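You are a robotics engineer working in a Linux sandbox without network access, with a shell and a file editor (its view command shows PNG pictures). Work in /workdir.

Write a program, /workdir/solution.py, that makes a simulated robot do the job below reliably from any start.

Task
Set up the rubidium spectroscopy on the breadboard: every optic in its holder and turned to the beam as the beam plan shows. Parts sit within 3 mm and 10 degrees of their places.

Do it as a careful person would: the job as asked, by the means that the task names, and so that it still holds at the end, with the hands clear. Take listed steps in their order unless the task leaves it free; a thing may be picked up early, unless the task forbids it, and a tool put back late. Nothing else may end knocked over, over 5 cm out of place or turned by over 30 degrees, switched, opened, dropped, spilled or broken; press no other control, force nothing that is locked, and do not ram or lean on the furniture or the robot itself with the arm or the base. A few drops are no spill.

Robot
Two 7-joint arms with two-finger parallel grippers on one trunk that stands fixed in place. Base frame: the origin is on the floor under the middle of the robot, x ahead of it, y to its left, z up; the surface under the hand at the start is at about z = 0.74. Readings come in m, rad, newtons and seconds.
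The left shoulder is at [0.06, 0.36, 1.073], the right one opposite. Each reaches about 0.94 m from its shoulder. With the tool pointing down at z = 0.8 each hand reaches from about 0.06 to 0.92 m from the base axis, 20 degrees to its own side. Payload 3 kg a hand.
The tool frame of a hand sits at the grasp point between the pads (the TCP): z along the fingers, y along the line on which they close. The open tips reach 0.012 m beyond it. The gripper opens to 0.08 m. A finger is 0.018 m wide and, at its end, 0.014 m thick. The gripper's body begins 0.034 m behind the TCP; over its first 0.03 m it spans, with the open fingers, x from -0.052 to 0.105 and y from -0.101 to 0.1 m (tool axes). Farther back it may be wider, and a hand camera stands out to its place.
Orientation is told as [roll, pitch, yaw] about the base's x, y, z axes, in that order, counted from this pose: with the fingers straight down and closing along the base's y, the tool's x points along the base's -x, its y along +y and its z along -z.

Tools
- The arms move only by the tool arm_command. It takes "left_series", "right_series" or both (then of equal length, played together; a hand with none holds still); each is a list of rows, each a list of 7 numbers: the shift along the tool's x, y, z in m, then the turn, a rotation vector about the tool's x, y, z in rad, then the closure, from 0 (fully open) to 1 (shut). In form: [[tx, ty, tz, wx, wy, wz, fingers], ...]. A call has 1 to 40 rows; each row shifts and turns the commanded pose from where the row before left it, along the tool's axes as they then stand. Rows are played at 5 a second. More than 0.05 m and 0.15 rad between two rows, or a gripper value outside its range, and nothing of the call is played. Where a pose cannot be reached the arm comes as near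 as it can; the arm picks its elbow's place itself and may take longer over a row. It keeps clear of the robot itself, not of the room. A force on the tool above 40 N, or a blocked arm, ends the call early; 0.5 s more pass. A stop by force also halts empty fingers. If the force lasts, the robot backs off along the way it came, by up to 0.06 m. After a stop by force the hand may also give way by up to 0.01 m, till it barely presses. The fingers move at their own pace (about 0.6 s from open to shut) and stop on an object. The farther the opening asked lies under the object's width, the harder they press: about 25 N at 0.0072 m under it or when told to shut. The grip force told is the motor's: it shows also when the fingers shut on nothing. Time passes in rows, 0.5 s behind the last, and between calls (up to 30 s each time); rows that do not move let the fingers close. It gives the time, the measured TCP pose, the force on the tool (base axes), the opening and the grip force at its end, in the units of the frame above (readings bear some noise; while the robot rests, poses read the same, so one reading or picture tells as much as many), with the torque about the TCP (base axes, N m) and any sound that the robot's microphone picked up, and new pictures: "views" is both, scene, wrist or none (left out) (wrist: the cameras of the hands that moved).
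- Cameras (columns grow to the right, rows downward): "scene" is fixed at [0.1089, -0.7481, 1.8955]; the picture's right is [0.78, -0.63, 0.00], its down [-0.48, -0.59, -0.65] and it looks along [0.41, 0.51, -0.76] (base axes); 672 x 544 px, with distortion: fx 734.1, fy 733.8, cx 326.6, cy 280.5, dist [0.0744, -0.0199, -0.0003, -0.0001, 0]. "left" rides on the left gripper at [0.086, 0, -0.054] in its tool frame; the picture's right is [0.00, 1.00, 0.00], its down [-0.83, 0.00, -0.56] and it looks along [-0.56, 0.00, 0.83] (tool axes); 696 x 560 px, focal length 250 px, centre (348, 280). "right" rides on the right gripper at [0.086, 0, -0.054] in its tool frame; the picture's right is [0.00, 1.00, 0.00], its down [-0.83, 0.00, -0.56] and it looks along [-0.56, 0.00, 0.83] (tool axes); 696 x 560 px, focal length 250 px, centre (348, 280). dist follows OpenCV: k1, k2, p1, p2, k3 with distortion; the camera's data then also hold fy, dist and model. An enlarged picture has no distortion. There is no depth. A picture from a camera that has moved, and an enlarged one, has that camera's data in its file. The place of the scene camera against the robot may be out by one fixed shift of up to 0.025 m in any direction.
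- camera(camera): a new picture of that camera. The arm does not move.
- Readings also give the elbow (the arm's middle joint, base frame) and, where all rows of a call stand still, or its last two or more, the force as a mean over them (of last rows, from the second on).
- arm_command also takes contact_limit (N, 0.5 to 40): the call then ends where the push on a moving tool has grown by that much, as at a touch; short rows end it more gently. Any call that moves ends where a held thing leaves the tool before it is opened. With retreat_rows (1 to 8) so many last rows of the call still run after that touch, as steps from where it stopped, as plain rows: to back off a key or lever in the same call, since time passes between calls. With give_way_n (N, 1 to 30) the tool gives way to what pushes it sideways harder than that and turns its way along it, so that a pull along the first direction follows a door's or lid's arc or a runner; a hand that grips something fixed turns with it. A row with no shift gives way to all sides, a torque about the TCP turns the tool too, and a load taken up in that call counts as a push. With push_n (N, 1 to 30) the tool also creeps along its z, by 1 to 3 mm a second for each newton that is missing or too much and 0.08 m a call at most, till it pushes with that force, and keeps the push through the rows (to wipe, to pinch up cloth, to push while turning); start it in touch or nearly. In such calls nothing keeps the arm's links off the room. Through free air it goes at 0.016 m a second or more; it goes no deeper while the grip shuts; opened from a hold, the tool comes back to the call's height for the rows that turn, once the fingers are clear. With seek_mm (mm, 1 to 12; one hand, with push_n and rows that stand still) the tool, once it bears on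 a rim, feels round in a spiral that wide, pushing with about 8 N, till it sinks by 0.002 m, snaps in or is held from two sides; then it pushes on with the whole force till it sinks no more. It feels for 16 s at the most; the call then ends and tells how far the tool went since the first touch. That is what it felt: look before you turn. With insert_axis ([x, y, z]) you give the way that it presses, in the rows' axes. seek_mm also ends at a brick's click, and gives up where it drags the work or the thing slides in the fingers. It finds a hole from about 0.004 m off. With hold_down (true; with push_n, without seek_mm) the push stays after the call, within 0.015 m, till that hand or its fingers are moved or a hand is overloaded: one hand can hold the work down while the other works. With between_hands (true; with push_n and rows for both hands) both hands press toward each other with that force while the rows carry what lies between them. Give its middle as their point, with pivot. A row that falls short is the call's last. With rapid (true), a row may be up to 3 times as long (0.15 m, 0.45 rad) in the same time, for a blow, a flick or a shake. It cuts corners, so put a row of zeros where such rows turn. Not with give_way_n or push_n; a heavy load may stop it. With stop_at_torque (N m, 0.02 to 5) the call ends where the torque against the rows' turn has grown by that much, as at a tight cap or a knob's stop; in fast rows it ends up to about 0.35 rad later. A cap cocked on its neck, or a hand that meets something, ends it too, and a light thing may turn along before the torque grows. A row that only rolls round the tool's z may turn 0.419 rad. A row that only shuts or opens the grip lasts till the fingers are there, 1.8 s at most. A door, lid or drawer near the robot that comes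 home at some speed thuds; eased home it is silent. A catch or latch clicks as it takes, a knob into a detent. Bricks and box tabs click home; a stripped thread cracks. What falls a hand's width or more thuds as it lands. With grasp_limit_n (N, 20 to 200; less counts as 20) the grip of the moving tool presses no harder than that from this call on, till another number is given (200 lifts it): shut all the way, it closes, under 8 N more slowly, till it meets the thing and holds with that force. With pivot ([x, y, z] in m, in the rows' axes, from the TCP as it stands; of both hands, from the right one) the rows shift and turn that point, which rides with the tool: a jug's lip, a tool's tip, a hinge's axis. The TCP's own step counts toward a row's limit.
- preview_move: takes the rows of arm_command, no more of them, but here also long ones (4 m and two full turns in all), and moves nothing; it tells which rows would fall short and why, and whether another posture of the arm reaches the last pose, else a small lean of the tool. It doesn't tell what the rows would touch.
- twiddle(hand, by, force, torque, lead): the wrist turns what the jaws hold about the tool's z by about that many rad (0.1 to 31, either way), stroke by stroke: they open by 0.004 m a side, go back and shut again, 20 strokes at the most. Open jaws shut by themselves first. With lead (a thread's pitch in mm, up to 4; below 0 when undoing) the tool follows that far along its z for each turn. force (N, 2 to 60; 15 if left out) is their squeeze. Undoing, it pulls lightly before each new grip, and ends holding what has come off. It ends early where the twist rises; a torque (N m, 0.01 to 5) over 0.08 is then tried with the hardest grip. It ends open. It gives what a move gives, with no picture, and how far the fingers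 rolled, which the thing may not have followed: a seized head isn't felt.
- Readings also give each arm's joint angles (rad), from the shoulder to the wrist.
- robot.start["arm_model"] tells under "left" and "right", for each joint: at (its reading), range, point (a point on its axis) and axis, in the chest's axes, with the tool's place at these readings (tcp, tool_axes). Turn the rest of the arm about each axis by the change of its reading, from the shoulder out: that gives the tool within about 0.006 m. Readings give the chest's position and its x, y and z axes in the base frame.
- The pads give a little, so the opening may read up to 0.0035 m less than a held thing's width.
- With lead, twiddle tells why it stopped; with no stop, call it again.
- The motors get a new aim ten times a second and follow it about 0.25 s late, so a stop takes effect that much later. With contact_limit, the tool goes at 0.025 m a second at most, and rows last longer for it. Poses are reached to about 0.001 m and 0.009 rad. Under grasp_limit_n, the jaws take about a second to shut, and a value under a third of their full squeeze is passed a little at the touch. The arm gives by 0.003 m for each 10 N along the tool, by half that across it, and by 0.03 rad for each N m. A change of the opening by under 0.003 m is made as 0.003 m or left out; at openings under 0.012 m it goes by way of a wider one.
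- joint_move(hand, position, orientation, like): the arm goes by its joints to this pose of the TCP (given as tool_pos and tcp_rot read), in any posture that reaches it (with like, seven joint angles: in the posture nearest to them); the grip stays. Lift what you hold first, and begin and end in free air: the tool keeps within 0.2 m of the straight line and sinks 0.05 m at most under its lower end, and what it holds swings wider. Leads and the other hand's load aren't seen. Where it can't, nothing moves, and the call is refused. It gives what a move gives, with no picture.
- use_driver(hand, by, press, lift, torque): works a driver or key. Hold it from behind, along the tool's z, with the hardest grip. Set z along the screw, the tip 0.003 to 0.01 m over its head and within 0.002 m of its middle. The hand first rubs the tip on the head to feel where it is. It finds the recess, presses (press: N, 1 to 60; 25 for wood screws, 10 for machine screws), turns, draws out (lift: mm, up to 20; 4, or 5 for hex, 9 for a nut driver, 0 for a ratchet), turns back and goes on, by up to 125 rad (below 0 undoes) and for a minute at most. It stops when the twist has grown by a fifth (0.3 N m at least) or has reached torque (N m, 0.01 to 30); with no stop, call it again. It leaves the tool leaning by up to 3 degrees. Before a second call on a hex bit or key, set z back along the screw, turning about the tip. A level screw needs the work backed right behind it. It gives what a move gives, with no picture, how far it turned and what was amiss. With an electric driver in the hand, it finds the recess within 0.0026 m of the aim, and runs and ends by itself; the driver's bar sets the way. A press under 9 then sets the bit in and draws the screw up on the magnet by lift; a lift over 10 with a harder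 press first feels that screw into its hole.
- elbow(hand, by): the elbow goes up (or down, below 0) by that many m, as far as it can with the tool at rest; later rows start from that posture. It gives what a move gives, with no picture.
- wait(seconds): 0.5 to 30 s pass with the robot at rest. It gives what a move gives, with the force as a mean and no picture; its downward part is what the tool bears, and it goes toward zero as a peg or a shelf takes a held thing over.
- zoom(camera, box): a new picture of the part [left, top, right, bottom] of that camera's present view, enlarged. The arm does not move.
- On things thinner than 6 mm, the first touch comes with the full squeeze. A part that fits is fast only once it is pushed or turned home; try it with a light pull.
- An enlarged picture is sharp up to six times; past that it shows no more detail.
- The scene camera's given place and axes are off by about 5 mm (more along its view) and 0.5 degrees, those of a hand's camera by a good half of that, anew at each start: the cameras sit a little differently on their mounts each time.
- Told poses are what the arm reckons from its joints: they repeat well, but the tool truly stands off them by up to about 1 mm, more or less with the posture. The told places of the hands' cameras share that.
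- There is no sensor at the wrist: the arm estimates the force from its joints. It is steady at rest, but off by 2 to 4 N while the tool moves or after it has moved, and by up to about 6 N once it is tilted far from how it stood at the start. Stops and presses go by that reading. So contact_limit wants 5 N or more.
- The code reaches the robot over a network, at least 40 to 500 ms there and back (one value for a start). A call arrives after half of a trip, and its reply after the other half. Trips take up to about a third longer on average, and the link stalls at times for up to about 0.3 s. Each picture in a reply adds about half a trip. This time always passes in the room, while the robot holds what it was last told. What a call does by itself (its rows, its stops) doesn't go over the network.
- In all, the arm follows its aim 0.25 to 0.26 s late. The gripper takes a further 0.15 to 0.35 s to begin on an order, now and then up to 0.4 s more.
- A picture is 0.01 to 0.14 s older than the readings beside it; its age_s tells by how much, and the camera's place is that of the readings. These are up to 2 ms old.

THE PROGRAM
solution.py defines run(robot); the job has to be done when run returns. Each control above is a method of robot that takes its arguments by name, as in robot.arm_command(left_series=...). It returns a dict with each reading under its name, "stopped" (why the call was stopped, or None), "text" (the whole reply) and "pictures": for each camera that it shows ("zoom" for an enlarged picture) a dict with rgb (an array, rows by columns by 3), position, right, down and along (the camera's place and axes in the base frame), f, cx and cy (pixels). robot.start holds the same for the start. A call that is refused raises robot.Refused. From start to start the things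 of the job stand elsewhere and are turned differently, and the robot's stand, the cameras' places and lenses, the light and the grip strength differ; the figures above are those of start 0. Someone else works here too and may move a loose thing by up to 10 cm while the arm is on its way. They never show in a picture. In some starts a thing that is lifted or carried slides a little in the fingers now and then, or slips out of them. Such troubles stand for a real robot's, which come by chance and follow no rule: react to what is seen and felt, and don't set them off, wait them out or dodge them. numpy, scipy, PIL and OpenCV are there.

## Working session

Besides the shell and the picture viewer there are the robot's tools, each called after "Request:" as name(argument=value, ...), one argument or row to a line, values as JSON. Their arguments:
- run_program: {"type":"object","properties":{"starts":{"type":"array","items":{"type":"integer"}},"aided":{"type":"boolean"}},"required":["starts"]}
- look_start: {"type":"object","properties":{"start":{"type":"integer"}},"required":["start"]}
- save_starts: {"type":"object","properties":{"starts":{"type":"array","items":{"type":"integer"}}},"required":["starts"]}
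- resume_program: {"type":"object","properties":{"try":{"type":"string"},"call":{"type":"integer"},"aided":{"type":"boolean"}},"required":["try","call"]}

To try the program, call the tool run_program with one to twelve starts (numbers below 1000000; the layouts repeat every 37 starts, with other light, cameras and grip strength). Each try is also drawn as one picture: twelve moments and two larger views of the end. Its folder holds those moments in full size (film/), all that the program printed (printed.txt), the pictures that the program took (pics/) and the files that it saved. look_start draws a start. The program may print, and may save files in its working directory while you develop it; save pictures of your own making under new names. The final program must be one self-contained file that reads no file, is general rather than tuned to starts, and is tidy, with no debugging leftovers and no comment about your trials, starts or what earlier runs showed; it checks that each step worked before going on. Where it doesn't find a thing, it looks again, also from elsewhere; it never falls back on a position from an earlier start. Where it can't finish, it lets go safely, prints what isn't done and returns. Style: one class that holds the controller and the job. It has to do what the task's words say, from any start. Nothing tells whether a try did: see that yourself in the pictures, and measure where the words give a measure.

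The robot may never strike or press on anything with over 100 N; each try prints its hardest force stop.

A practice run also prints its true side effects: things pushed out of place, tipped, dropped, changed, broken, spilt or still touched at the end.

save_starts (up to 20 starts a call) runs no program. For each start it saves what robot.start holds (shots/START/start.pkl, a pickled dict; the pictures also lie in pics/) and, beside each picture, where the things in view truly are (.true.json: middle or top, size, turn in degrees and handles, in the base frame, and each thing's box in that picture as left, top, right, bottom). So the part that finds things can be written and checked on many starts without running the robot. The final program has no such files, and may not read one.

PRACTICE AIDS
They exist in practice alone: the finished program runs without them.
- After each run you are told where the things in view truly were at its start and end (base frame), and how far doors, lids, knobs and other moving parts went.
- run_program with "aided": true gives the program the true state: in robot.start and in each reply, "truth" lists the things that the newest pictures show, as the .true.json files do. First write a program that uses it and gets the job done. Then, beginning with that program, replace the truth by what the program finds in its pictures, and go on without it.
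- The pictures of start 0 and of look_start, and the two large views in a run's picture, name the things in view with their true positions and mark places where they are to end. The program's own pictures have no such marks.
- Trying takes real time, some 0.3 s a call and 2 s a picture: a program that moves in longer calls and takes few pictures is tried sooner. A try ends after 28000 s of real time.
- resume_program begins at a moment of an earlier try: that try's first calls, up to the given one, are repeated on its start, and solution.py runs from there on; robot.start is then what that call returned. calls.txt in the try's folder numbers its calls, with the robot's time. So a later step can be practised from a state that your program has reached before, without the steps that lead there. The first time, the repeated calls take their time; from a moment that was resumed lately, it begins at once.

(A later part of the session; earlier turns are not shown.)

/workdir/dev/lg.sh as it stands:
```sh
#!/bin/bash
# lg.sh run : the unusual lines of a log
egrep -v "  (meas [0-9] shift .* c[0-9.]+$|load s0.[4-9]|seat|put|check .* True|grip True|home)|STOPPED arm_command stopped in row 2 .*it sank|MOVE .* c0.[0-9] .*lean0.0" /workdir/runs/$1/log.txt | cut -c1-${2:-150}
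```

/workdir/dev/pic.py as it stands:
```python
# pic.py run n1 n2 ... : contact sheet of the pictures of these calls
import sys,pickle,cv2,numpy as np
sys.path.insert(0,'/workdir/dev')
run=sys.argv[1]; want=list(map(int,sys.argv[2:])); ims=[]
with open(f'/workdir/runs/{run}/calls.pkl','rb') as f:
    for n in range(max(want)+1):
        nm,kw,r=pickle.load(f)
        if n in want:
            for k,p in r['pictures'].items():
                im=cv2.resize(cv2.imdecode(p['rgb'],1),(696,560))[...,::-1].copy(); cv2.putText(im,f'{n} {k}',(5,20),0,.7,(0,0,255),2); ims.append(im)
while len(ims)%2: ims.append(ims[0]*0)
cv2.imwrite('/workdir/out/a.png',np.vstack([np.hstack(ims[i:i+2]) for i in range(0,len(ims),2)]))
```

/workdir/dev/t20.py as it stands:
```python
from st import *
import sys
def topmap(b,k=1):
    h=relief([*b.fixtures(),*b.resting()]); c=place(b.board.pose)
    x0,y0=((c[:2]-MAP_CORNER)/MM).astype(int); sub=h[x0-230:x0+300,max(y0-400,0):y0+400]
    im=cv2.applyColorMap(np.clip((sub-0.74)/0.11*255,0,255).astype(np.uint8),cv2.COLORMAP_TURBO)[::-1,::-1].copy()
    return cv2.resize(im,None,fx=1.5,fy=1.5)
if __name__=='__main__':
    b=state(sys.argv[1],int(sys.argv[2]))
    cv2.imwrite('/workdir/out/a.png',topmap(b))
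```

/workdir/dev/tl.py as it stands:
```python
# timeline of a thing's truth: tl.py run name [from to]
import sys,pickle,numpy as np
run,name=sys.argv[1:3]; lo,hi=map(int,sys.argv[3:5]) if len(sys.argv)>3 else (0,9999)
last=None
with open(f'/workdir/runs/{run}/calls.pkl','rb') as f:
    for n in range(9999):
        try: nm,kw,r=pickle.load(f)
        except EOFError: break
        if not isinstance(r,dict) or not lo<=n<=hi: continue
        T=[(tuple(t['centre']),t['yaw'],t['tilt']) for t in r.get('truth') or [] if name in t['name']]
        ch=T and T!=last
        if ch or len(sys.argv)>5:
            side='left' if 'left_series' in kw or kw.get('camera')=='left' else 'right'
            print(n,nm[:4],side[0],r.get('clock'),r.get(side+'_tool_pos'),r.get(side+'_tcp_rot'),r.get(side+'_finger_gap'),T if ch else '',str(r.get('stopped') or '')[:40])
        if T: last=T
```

```bash
cd /workdir && python dev/pic.py 016_start12 284 286 497 501; python dev/tl.py 016_start12 cell 274 290 all | cut -c1-200;  python dev/tl.py 016_start12 cell 497 505 all | cut -c1-200
```

```text
274 zoom r None None None None [((0.534, 0.053, 0.837), 90.0, 15)] 
275 arm_ r 548.9 [0.5354, 0.054, 0.8362] [0.002, -0.003, 1.574] 0.0235 [((0.535, 0.053, 0.831), 90.0, 15)] 
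276 arm_ r 551.0 [0.5354, 0.0547, 0.8273] [0.002, -0.005, 1.574] 0.0235 [((0.535, 0.054, 0.822), 90.0, 15)] 
277 arm_ r 552.6 [0.5357, 0.0543, 0.8256] [0.0, -0.014, 1.576] 0.0235 [((0.535, 0.054, 0.82), 91.0, 16)] stopped in row 5 (right hand): the force
278 zoom r None None None None  
279 arm_ r 554.6 [0.5351, 0.055, 0.8426] [0.005, -0.009, 1.576] 0.0235 [((0.535, 0.054, 0.837), 90.0, 16)] 
280 zoom r None None None None  
281 arm_ r 556.4 [0.5355, 0.0542, 0.8353] [-0.002, 0.065, 1.562] 0.0235 [((0.535, 0.053, 0.83), 90.0, 15)] 
282 arm_ r 558.4 [0.5362, 0.0539, 0.8267] [-0.002, 0.061, 1.562] 0.0235 [((0.536, 0.053, 0.822), 90.0, 15)] 
283 arm_ r 559.8 [0.5362, 0.0543, 0.8256] [-0.002, 0.052, 1.564] 0.0235 [((0.536, 0.053, 0.821), 90.0, 15)] stopped in row 4 (right hand): the force
284 zoom r None None None None  
285 arm_ r 561.8 [0.536, 0.0543, 0.842] [-0.002, 0.066, 1.562] 0.0235 [((0.536, 0.054, 0.837), 90.0, 15)] 
286 zoom r None None None None [((0.536, 0.053, 0.837), 90.0, 15)] 
287 arm_ r 563.6 [0.5355, 0.0542, 0.8348] [-0.002, 0.084, 1.569] 0.0235 [((0.535, 0.053, 0.83), 90.0, 15)] 
288 arm_ r 565.7 [0.5357, 0.0543, 0.8266] [-0.002, 0.082, 1.569] 0.0235 [((0.535, 0.053, 0.822), 90.0, 15)] 
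289 arm_ r 567.2 [0.5363, 0.0543, 0.8256] [0.002, 0.079, 1.569] 0.0235 [((0.536, 0.053, 0.821), 90.0, 15)] stopped in row 5 (right hand): the force
290 zoom r None None None None  
497 zoom l None None None None [((0.535, 0.052, 0.837), 90.0, 15)] 
498 arm_ l 954.3 [0.535, 0.0534, 0.8351] [-0.002, -0.016, -1.562] 0.0235 [((0.535, 0.053, 0.832), 90.0, 15)] 
499 arm_ l 956.3 [0.5348, 0.0534, 0.8259] [-0.003, -0.016, -1.562] 0.0235 [((0.535, 0.053, 0.822), 90.0, 15)] 
500 arm_ l 958.3 [0.5356, 0.0531, 0.8193] [-0.002, -0.012, -1.562] 0.0235 [((0.535, 0.052, 0.816), 90.0, 15)] stopped in row 7 (left hand): the force 
501 zoom l None None None None  
502 arm_ l 960.2 [0.5355, 0.0531, 0.8193] [-0.002, -0.012, -1.562] 0.0405 [((0.535, 0.053, 0.816), 90.0, 15)] 
503 arm_ l 962.0 [0.5353, 0.0531, 0.8767] [-0.002, -0.012, -1.562] 0.0405  
504 arm_ l 963.1 [0.5347, 0.0537, 0.8773] [-0.002, -0.012, -1.562] 0.08  
505 came l None None None None  
```

View /workdir/out/a.png

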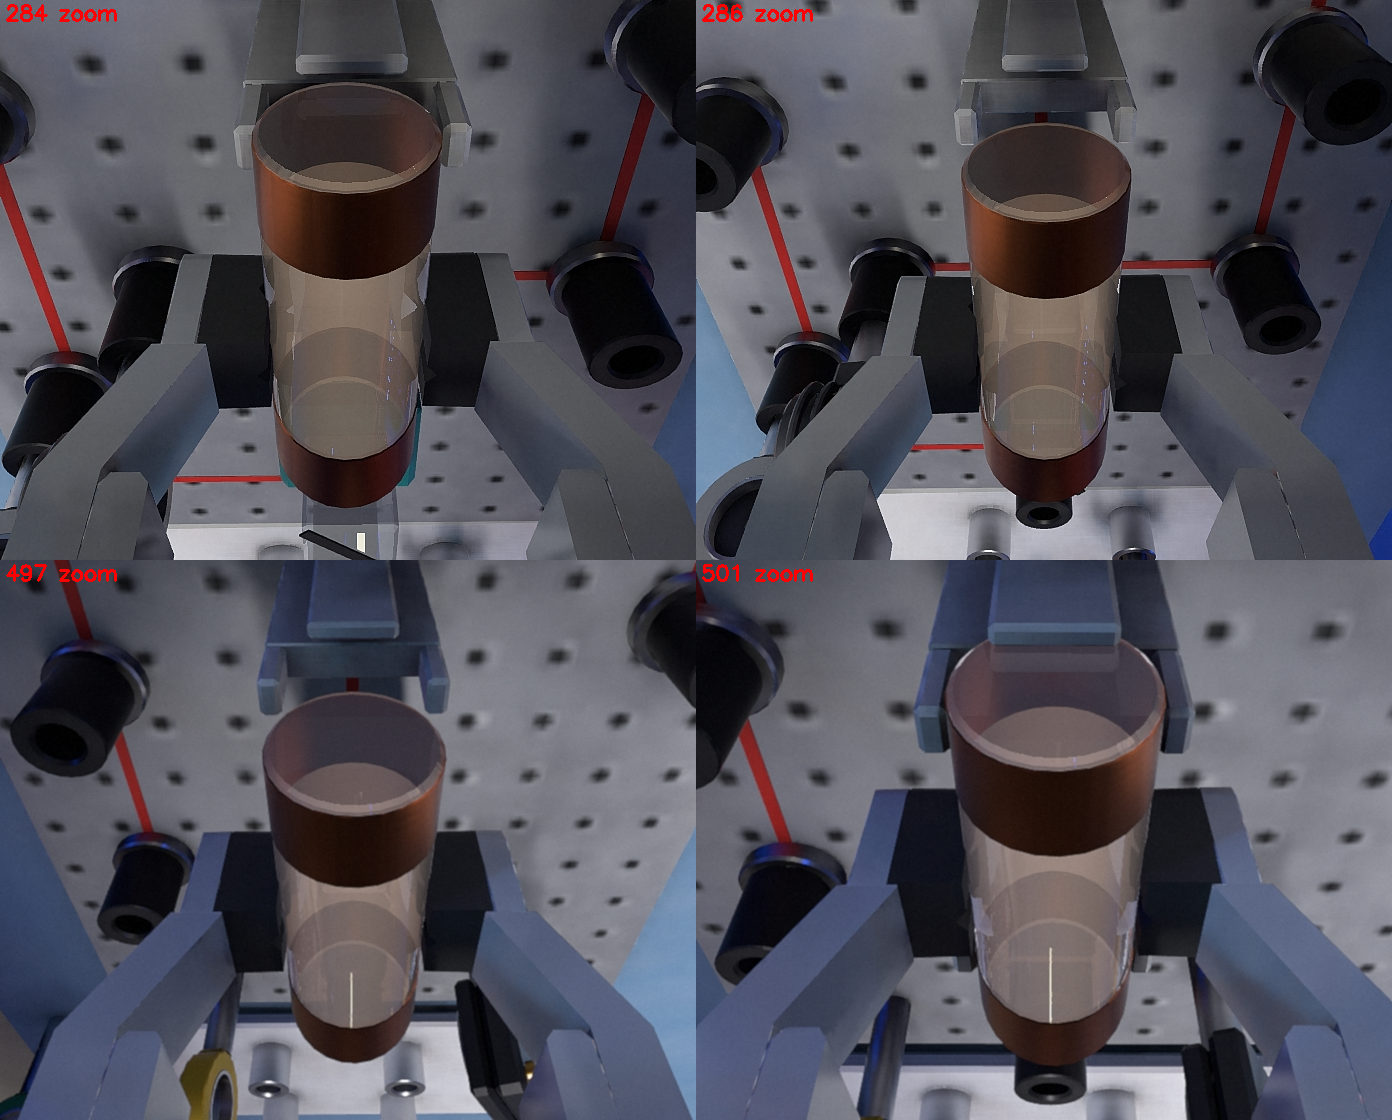

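```bash
cd /workdir && awk -F'[][ ]' '($2>=654 && $2<=750)' runs/016_start12/log.txt | grep -v "STOCK\|MISSING\|STOPPED" | cut -c1-150; python dev/pic.py 016_start12 695 697 702 704
```

```text
[654 1242s 2363r]   put ERR(0.2 0.2 -0.0) y-0 t0/0
[654 1242s 2413r] MOVE yellow waveplate>floor left c4.1 w13 g28 lean10/34 from(525.9 -88.8 804.9) t49
[658 1278s 2444r]   meas 2 shift (1.9 -2.6 -0.6) ERR(-0.4 0.1 0.6) y-1 t125/124 c4.1
[663 1284s 2453r]   meas 3 shift (-0.1 -0.1 -0.4) ERR(-0.4 0.1 0.5) y-1 t125/124 c4.1
[665 1288s 2458r]   grip True gap12.0 F28.1
[668 1297s 2475r]   load s0.59 d (-4.3 0.0 1.5) (0.0 -1.1 0.1) gap12.0 ERR(-1.0 0.8 -3.6) y0 t168/168
[673 1308s 2487r]   GONE yellow waveplate 1 sc-0.12 sup0.17 ERR(-65.0 1.3 23.4) y2 t169/77
[673 1308s 2487r]   LOOK AGAIN ['(702.7 590.3 766.1)'] False
[681 1318s 2502r]   GONE yellow waveplate 4 sc-0.31 sup0.07 ERR(-65.0 1.3 23.4) y2 t169/77
[681 1318s 2508r]    now yellow waveplate (807.5 588.5 745.5) up0.23 s0.54 new ERR(0.7 1.0 0.1) y-0 t77/77
[681 1318s 2508r]   put ERR(-65.0 1.3 23.4) y2 t169/77
[681 1318s 2508r] MOVE yellow waveplate>HOME left c1.9 w12 g27 lean32/45 from(807.5 588.5 745.5) t0
[685 1330s 2520r]   meas 2 shift (0.1 1.6 -1.0) ERR(0.9 1.6 -0.6) y-3 t76/77 c1.9
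[690 1337s 2528r]   meas 3 shift (0.0 0.2 -0.2) ERR(0.9 1.6 -0.5) y-2 t76/77 c1.9
[692 1342s 2531r]   grip True gap11.7 F28.5
[695 1349s 2544r]   load s0.62 d (-0.7 0.1 -1.0) (-0.1 13.6 0.4) gap11.7 ERR(4.7 1.3 0.8) y-0 t14/1
[697 1354s 2551r]   load s0.73 d (0.4 0.0 0.1) (-0.0 -0.3 0.1) gap11.5 ERR(4.9 0.7 -0.5) y-0 t0/15
[697 1354s 2551r]   seat (-0.0 0.5 -0.0)
[700 1366s 2568r]   SEEK (-6.6 -5.5 -31.8) : it sank and bears again, or is held from
[701 1367s 2569r]   NOT HOME (-6.3 -6.5 -8.2) F [-0.7, 0.4, -0.1]
[702 1367s 2571r]   load s0.61 d (-0.2 -0.0 -0.1) (-0.0 0.1 -0.1) gap11.7 ERR(5.8 1.4 -1.1) y-0 t3/21
[704 1370s 2576r]   load s0.69 d (1.5 -0.0 -2.2) (-0.0 -10.4 0.0) gap11.7 ERR(3.4 0.9 1.7) y-0 t13/21
[704 1370s 2576r]   seat (-0.1 0.5 -0.0)
[707 1384s 2599r]   SEEK (2.3 0.8 -17.2) : it sank and bears again, or is held from
[708 1385s 2602r]   home (2.2 0.3 8.4) F [-1.7, -1.7, -2.8]
[709 1385s 2603r]   load s0.70 d (0.4 0.0 0.3) (-0.0 -0.3 0.1) gap11.7 ERR(0.8 0.8 1.3) y-0 t1/4
[711 1387s 2609r]   load s0.68 d (-2.1 0.0 2.2) (-0.0 10.7 0.1) gap11.7 ERR(4.9 1.1 -0.4) y0 t11/4
[711 1387s 2609r]   seat (0.0 0.0 0.0)
[714 1399s 2631r]   SEEK (-8.5 1.3 -31.1) : it sank and bears again, or is held from
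[715 1400s 2633r]   NOT HOME (-8.5 1.2 -8.3) F [0.4, 1.0, -1.4]
[716 1400s 2634r]   load s0.63 d (-0.2 -0.0 -0.1) (0.0 0.1 -0.0) gap11.7 ERR(4.6 1.7 -1.9) y-1 t4/20
[717 1402s 2638r]   LOWER FAILED
[717 1402s 2638r]   LOOK AGAIN ['(534.6 -19.6 759.0)'] False
[728 1419s 2675r]   load s0.65 d (-0.9 -0.0 -0.3) (0.1 -3.8 -0.1) gap11.7 ERR(2.1 1.1 -1.7) y0 t4/16
[730 1423s 2682r]   load s0.66 d (0.0 0.0 0.1) (-0.0 -0.1 0.1) gap11.7 ERR(3.0 1.4 -2.3) y-0 t0/12
[732 1428s 2691r]   load s0.64 d (0.3 0.0 0.0) (-0.0 -0.2 0.1) gap11.7 ERR(3.7 1.5 -1.9) y-0 t0/12
[732 1428s 2691r]   seat (-1.3 0.3 0.0)
[735 1449s 2725r]   SEEK (3.9 2.2 -20.8) : it sank and bears again, or is held from
[736 1450s 2728r]   home (4.1 1.5 -2.5) F [0.1, -0.6, 1.0]
[737 1450s 2730r]   load s0.68 d (0.8 0.0 0.1) (-0.0 -0.4 0.0) gap11.7 ERR(0.4 1.0 -2.1) y-0 t2/6
[739 1452s 2734r]   load s0.67 d (0.2 -0.0 -0.0) (0.0 -0.0 -0.1) gap11.7 ERR(0.5 1.4 -1.9) y-0 t2/6
[739 1452s 2734r]   seat (0.0 0.0 0.0)
[742 1458s 2742r]   home (0.7 -1.2 17.3) F [-0.8, 0.5, 1.0]
[743 1458s 2743r]   load s0.67 d (-0.1 0.0 -0.1) (0.0 0.1 0.1) gap11.7 ERR(1.0 0.4 -2.9) y-0 t0/6
[745 1460s 2747r]   load s0.67 d (0.1 -0.0 -0.0) (0.0 -0.0 -0.1) gap11.7 ERR(0.4 0.6 -1.8) y-0 t0/6
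[745 1460s 2747r]   seat (0.0 0.0 0.0)
[748 1465s 2753r]   home (-0.3 -1.2 17.6) F [-0.8, 0.0, 1.7]
[749 1465s 2755r]   load s0.67 d (0.0 0.0 -0.1) (0.0 0.0 0.1) gap11.7 ERR(0.7 1.2 -2.7) y-0 t0/6
[750 1467s 2757r]   LOWER FAILED
[750 1467s 2757r]   LOOK AGAIN ['(410.3 -297.6 751.0)'] True
```

View /workdir/out/a.png

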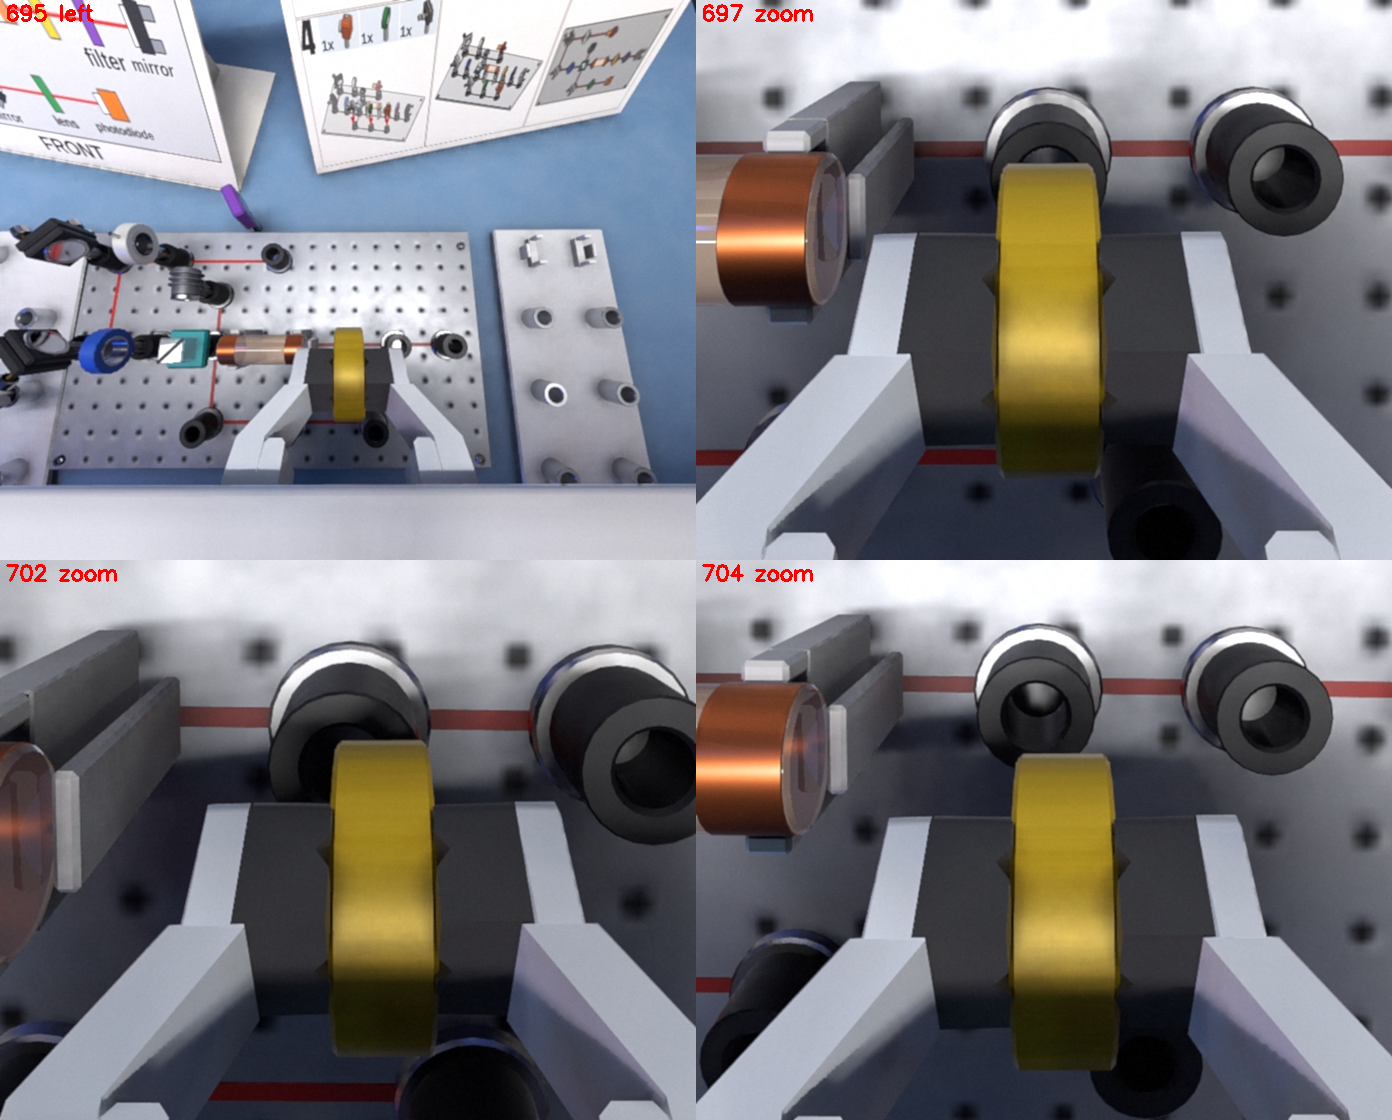

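```bash
cd /workdir && dev/lg.sh 016_start13 150 | grep -v "WEAK\|shifted\|^ " | tail -n +2 | head -70; cd dev; python t20.py 016_start13 400
```

```text
[53 116s 364r] MOVE collimator>HOME left c1.1 w30 g38 lean0/0 from(689.6 73.5 753.4) t1
[85 166s 436r] STOPPED arm_command stopped in row 9 (left hand): the held thing left the tool; the commanded pose is now the measured one
[85 166s 436r]   NO ROOM left (-225.3 -150.6 0.8) [0.096, 0.169, 0.475, 2.29, -0.12, 0.7, -0.339]
[86 166s 439r]   load s0.28 d (-1.6 -0.0 -0.2) (-4.7 -1.4 0.0) gap26.5 ERR(32.9 38.7 149.1) y12 t5/79
[87 170s 443r]   LET GO iris gap0.0 (516.0 407.7 925.4)
[88 171s 444r]   LOOK AGAIN ['(516.3 407.4 753.0)'] False
[126 227s 555r] STOCK board (635.4 110.1 753.0) missing [] ['coll54', 'phot42', 'yell53', 'lens41', 'cube45', 'filt45', 'blue45', 'cell43', 'mirr51', 
[126 227s 555r]    now iris (509.7 50.0 747.0) up0.21 s0.36 new ERR(0.4 -0.4 0.9) y3 t78/77
[126 227s 561r] MOVE iris>HOME left c2.2 w12 g27 lean48/30 from(509.7 50.0 747.0) t6
[195 368s 779r] MOVE cube>HOME left c1.8 w20 g35 lean0/0 from(668.8 205.2 754.3) t0
[217 403s 836r] MOVE cell>HOME right c1.2 w25 g40 lean15/15 from(805.8 -67.5 752.3) t0
[228 428s 866r] STOPPED arm_command stopped in row 9 (right hand): the held thing left the tool; the commanded pose is now the measured one
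[228 428s 866r]   NO ROOM right (163.2 -167.1 -0.8) [-0.164, 1.061, 0.785, 1.255, -0.71, 0.871, -0.161]
[228 428s 866r]   LET GO cell gap0.0 (798.6 -74.0 884.4)
[229 429s 867r]   LOOK AGAIN ['(798.6 -74.0 753.0)'] False
[237 442s 886r]    now cell (805.1 -8.0 752.8) up1.00 s0.41 new ERR(1.1 0.0 -0.2) y0 t0/145
[237 442s 886r] MOVE cell>HOME left c1.8 w25 g33 lean15/0 from(805.1 -8.0 752.8) t0
[240 451s 898r]   meas 1 shift (-0.8 -0.0 -2.1) ERR(0.3 -0.0 -2.4) y1 t0/145 NONE
[240 451s 903r] MOVE cell>HOME left c3.3 w69 g77 lean15/0 from(804.3 -8.0 750.6) t5
[312 576s 1097r] MOVE yellow waveplate>HOME left c0.3 w38 g52 lean15/15 from(604.9 62.5 753.1) t0
[322 590s 1117r] STOPPED arm_command stopped in row 6 (left hand): the held thing left the tool; the commanded pose is now the measured one
[322 590s 1117r]   NO ROOM left (-31.9 32.0 -72.0) [-0.518, 0.876, 1.059, 2.033, -1.307, 0.723, -0.616]
[322 590s 1117r]   LET GO yellow waveplate gap0.0 (602.8 59.3 852.9)
[324 593s 1120r]   LOOK AGAIN ['(602.8 59.3 753.0)'] False
[332 601s 1141r]    now yellow waveplate (617.3 47.4 760.0) up-0.03 s0.47 new ERR(0.2 -0.0 -0.1) y1 t92/91
[335 634s 1243r]   meas 1 shift (-1.0 -0.3 -0.2) ERR(-0.8 0.3 0.1) y0 t0/0 NONE
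[337 665s 1349r]   meas 1 shift (0.3 -0.2 -0.2) ERR(-0.5 0.1 -0.1) y0 t0/0 NONE
[337 665s 1430r] MOVE collimator>socket left c0.2 w30 g45 lean15/15 from(729.6 110.1 758.9) t81
[339 700s 1467r]   meas 1 shift (-0.2 0.2 -0.2) ERR(-0.6 0.3 -0.3) y-1 t0/0 NONE
[339 700s 1528r] MOVE collimator>socket left c0.2 w30 g45 lean15/15 from(729.4 110.3 758.7) t62
[341 731s 1560r]   meas 1 shift (-0.1 -0.0 -0.2) ERR(-0.8 0.2 -0.5) y-0 t0/0 NONE
[341 731s 1623r] MOVE collimator>socket left c0.2 w30 g45 lean15/15 from(729.3 110.3 758.5) t64
[343 766s 1641r]   meas 1 shift (0.3 -0.3 -0.1) ERR(-0.5 0.0 -0.6) y0 t0/0 NONE
[343 766s 1697r] MOVE collimator>socket left c0.3 w30 g45 lean15/15 from(729.6 110.0 758.4) t56
[345 797s 1712r]   meas 1 shift (0.3 -0.1 -0.1) ERR(-0.3 -0.1 -0.8) y-0 t0/0 NONE
[345 797s 1769r] MOVE collimator>socket left c0.3 w30 g45 lean15/15 from(729.8 109.9 758.2) t57
[347 828s 1784r]   meas 1 shift (0.1 0.0 -0.1) ERR(-0.1 -0.1 -0.9) y-0 t0/0 NONE
[347 828s 1852r] MOVE collimator>socket left c0.3 w30 g45 lean15/15 from(729.9 109.9 758.1) t68
[349 859s 1877r]   meas 1 shift (0.2 0.1 -0.1) ERR(0.0 0.1 -1.0) y-0 t0/0 NONE
[349 859s 1927r] MOVE collimator>socket left c1.0 w30 g45 lean0/0 from(730.1 110.0 758.0) t50
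[351 893s 1953r]   meas 1 shift (-0.1 -0.0 -0.1) ERR(-0.1 0.1 -1.1) y-0 t0/0 NONE
[351 893s 2004r] MOVE collimator>socket left c1.0 w30 g45 lean0/0 from(730.0 110.0 757.9) t50
[353 924s 2023r]   meas 1 shift (0.1 -0.2 -0.1) ERR(-0.1 -0.0 -1.2) y-0 t0/0 NONE
[353 924s 2081r] MOVE collimator>socket left c1.4 w30 g45 lean30/30 from(730.0 109.8 757.8) t58
[355 955s 2098r]   meas 1 shift (0.2 0.2 -0.0) ERR(0.1 0.1 -1.3) y-0 t0/0 NONE
[355 955s 2156r] MOVE collimator>socket left c1.4 w30 g45 lean30/30 from(730.2 110.0 757.8) t58
[357 986s 2177r]   meas 1 shift (-0.0 -0.1 -0.1) ERR(0.1 -0.1 -1.3) y-0 t0/0 NONE
[357 986s 2240r] MOVE collimator>socket left c1.4 w30 g45 lean30/30 from(730.2 109.9 757.7) t63
[359 1020s 2267r]   meas 1 shift (-0.2 0.4 -0.1) ERR(-0.0 0.3 -1.4) y-0 t0/0 NONE
[359 1020s 2316r] MOVE collimator>socket left c1.4 w30 g45 lean30/30 from(730.1 110.3 757.6) t49
[361 1051s 2339r]   meas 1 shift (0.0 0.3 -0.1) ERR(0.0 0.6 -1.5) y-0 t0/0 NONE
[361 1051s 2396r] MOVE collimator>socket right c1.6 w30 g45 lean15/15 from(730.1 110.5 757.5) t58
[365 1091s 2426r]   meas 1 shift (0.6 -1.7 -0.2) ERR(0.6 -1.0 -1.7) y-1 t0/0 NONE
[365 1091s 2477r] MOVE collimator>socket right c1.6 w30 g45 lean15/15 from(730.7 108.9 757.3) t52
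[367 1122s 2494r]   meas 1 shift (0.2 0.4 -0.1) ERR(0.8 -0.5 -1.8) y-1 t0/0 NONE
[367 1122s 2548r] MOVE collimator>socket right c1.7 w30 g45 lean30/30 from(730.9 109.3 757.3) t53
[369 1154s 2567r]   meas 1 shift (-0.0 0.2 -0.1) ERR(0.8 -0.3 -1.8) y-1 t0/0 NONE
[369 1154s 2615r] MOVE collimator>socket right c1.7 w30 g45 lean30/30 from(730.9 109.5 757.2) t48
[371 1185s 2636r]   meas 1 shift (0.2 -0.1 -0.1) ERR(1.0 -0.4 -1.9) y-1 t0/0 NONE
[371 1185s 2688r] MOVE collimator>socket right c1.8 w30 g45 lean30/30 from(731.0 109.4 757.1) t52
[373 1220s 2715r]   meas 1 shift (-0.2 -0.6 -0.1) ERR(0.8 -1.0 -2.1) y-0 t0/0 NONE
[373 1220s 2763r] MOVE collimator>socket right c1.8 w30 g45 lean30/30 from(730.8 108.7 757.0) t48
[375 1251s 2782r]   meas 1 shift (-0.1 -0.0 -0.1) ERR(0.7 -1.0 -2.2) y-1 t0/0 NONE
[375 1251s 2834r] MOVE collimator>socket left c2.5 w30 g45 lean45/45 from(730.8 108.7 756.8) t51
[378 1290s 2866r]   meas 1 shift (0.4 1.5 -0.0) ERR(1.1 0.4 -2.2) y-0 t0/0 NONE
[378 1290s 2914r] MOVE collimator>socket left c2.5 w30 g45 lean45/45 from(731.2 110.2 756.8) t47
[380 1322s 2937r]   meas 1 shift (0.0 -0.3 -0.0) ERR(1.2 0.1 -2.2) y-1 t0/0 NONE
[380 1322s 2995r] MOVE collimator>socket left c2.6 w16 g31 lean0/0 from(731.2 110.0 756.8) t57
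[382 1356s 3020r]   meas 1 shift (-1.1 -0.3 -0.0) ERR(-0.0 -0.2 -2.2) y-0 t0/0 NONE
[382 1356s 3078r] MOVE collimator>socket left c2.6 w16 g31 lean0/0 from(730.1 109.6 756.8) t58
```

View /workdir/out/a.png

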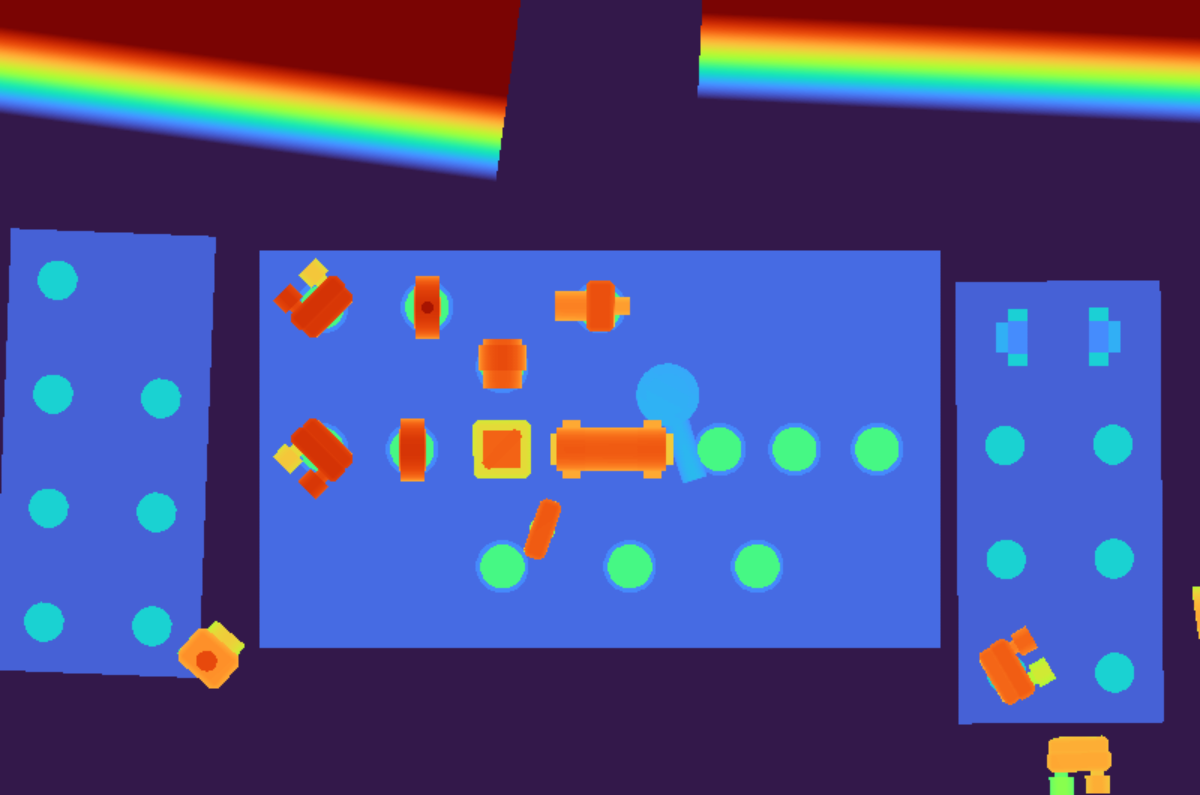

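```bash
cd /workdir && dev/lg.sh 016_start14 150 | grep -v "WEAK\|shifted\|^ " | tail -n +2 | head -30; echo; dev/lg.sh 016_start15 150 | grep -v "WEAK\|shifted\|^ " | tail -n +2 | head -50; cd dev; python t20.py 016_start14 31; cp ../out/a.png ../out/b.png;  python t20.py 016_start15 31; python -c "
import cv2,numpy as np
cv2.imwrite('../out/a.png',np.vstack([cv2.imread('../out/b.png')[:500],cv2.imread('../out/a.png')[:500]]))"
```

```text
[30 45s 314r] MOVE mirror>floor left c4.1 w38 g53 lean40/37 from(542.9 -193.7 789.3) t56
[46 113s 383r]   touch (-0.3 0.1 1.3) F [0.1, 1.3, 4.0] stopped in row 4 (left hand): the force 
[50 118s 394r] MOVE mirror>socket left c3.4 w18 g34 lean31/60 from(594.5 474.5 758.8) t4
[74 167s 477r]   GONE mirror 1 sc-0.04 sup0.27 ERR(-13.0 -3.1 -11.1) y21 t0/19
[74 167s 477r]   LOOK AGAIN ['(541.7 289.8 801.9)'] False
[82 176s 493r]   GONE mirror 4 sc0.01 sup0.25 ERR(-13.0 -3.1 -11.1) y21 t0/19
[82 176s 503r]    now mirror (541.6 289.7 764.4) up0.95 s0.42 new ERR(0.8 -0.6 0.6) y-0 t18/19
[82 176s 507r] MOVE mirror>socket left c0.5 w38 g53 lean18/0 from(541.6 289.7 764.4) t3
[106 224s 585r] MOVE collimator>HOME right c1.5 w30 g45 lean30/30 from(757.6 -29.7 752.9) t5
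[129 272s 663r] MOVE iris>HOME left c0.1 w38 g52 lean15/15 from(605.3 440.5 740.1) t1
[152 315s 732r] MOVE mirror>HOME left c0.9 w38 g53 lean15/15 from(851.4 202.1 739.8) t0
[174 349s 792r] MOVE dump>HOME right c0.6 w23 g38 lean15/15 from(838.6 -320.5 739.8) t0
[197 392s 855r] MOVE cube>HOME left c1.7 w34 g42 lean0/0 from(720.4 454.7 740.0) t1
[242 473s 977r] MOVE blue waveplate>HOME left c2.0 w12 g27 lean0/0 from(696.5 247.0 740.1) t1
[287 546s 1088r] MOVE filter>HOME left c1.2 w36 g51 lean0/0 from(664.9 161.0 753.2) t0
[291 554s 1099r] PREVIEW left hand would fall short: row 6, 7, 8 (row 6: joint 1 at its end (1 is at the shoulder); short by 0.116 m and 0.192 rad; an
[292 554s 1100r] MOVE filter>HOME right c1.6 w36 g51 lean15/15 from(664.7 160.9 753.3) t0
[388 719s 1392r] PREVIEW left hand would fall short: row 7, 8, 9, 10 (row 7: joint 1 at its end (1 is at the shoulder); short by 0.032 m and 0.175 rad
[389 719s 1394r] MOVE photodiode>HOME left c0.1 w32 g47 lean15/15 from(744.0 307.0 751.2) t1
[422 764s 1486r]   UNTANGLE left (633.1 -40.6 899.7)
[431 780s 1521r]   check cell (179.6 -34.4 -63.6) y-11.0 False ERR(1.3 -0.6 0.4) y-0 t0/0

[60 114s 352r] STOCK board (734.7 8.7 753.0) missing ['yellow waveplate'] ['coll58', 'phot52', 'lens55', 'cube45', 'filt39', 'blue37', 'cell38', 'mirr
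[90 173s 440r] STOCK board (734.7 8.7 753.0) missing ['yellow waveplate'] ['coll58', 'phot52', 'lens55', 'cube45', 'filt39', 'blue37', 'cell38', 'mirr
[90 173s 440r]    MISSING ['yellow waveplate']
[90 173s 446r] MOVE iris>HOME left c1.4 w38 g52 lean21/21 from(879.9 213.2 740.1) t6
[113 232s 527r] MOVE cube>socket left c1.9 w34 g49 lean0/0 from(704.8 126.6 754.1) t2
[135 266s 593r] MOVE lens>socket left c0.7 w38 g52 lean15/15 from(797.1 13.8 753.3) t2
[157 307s 662r] MOVE mirror>HOME left c0.4 w38 g53 lean15/15 from(666.8 37.8 753.3) t1
[179 343s 725r] MOVE dump>HOME left c0.3 w23 g38 lean15/15 from(691.2 -135.0 753.1) t1
[201 382s 790r] MOVE collimator>HOME right c2.8 w46 g61 lean30/30 from(761.5 -174.2 752.8) t3
[224 427s 857r] MOVE cube>HOME left c1.7 w34 g42 lean0/0 from(597.1 332.2 751.0) t0
[247 468s 920r] MOVE cell>HOME right c1.3 w25 g40 lean15/15 from(553.9 -277.7 752.1) t0
[315 582s 1095r] MOVE filter>HOME left c1.2 w36 g51 lean30/30 from(622.3 364.5 751.1) t2
[422 776s 1478r]   SEEK (-1.8 0.4 -22.1) 
[477 856s 1618r] STOCK board (734.7 8.7 753.0) missing ['yellow waveplate'] ['coll58', 'phot52', 'lens55', 'cube45', 'filt39', 'blue37', 'cell38', 'mi
[507 914s 1681r] STOCK board (734.7 8.7 753.0) missing ['yellow waveplate'] ['coll58', 'phot52', 'lens55', 'cube45', 'filt39', 'blue37', 'cell38', 'mi
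[507 914s 1681r]    MISSING ['yellow waveplate']
```

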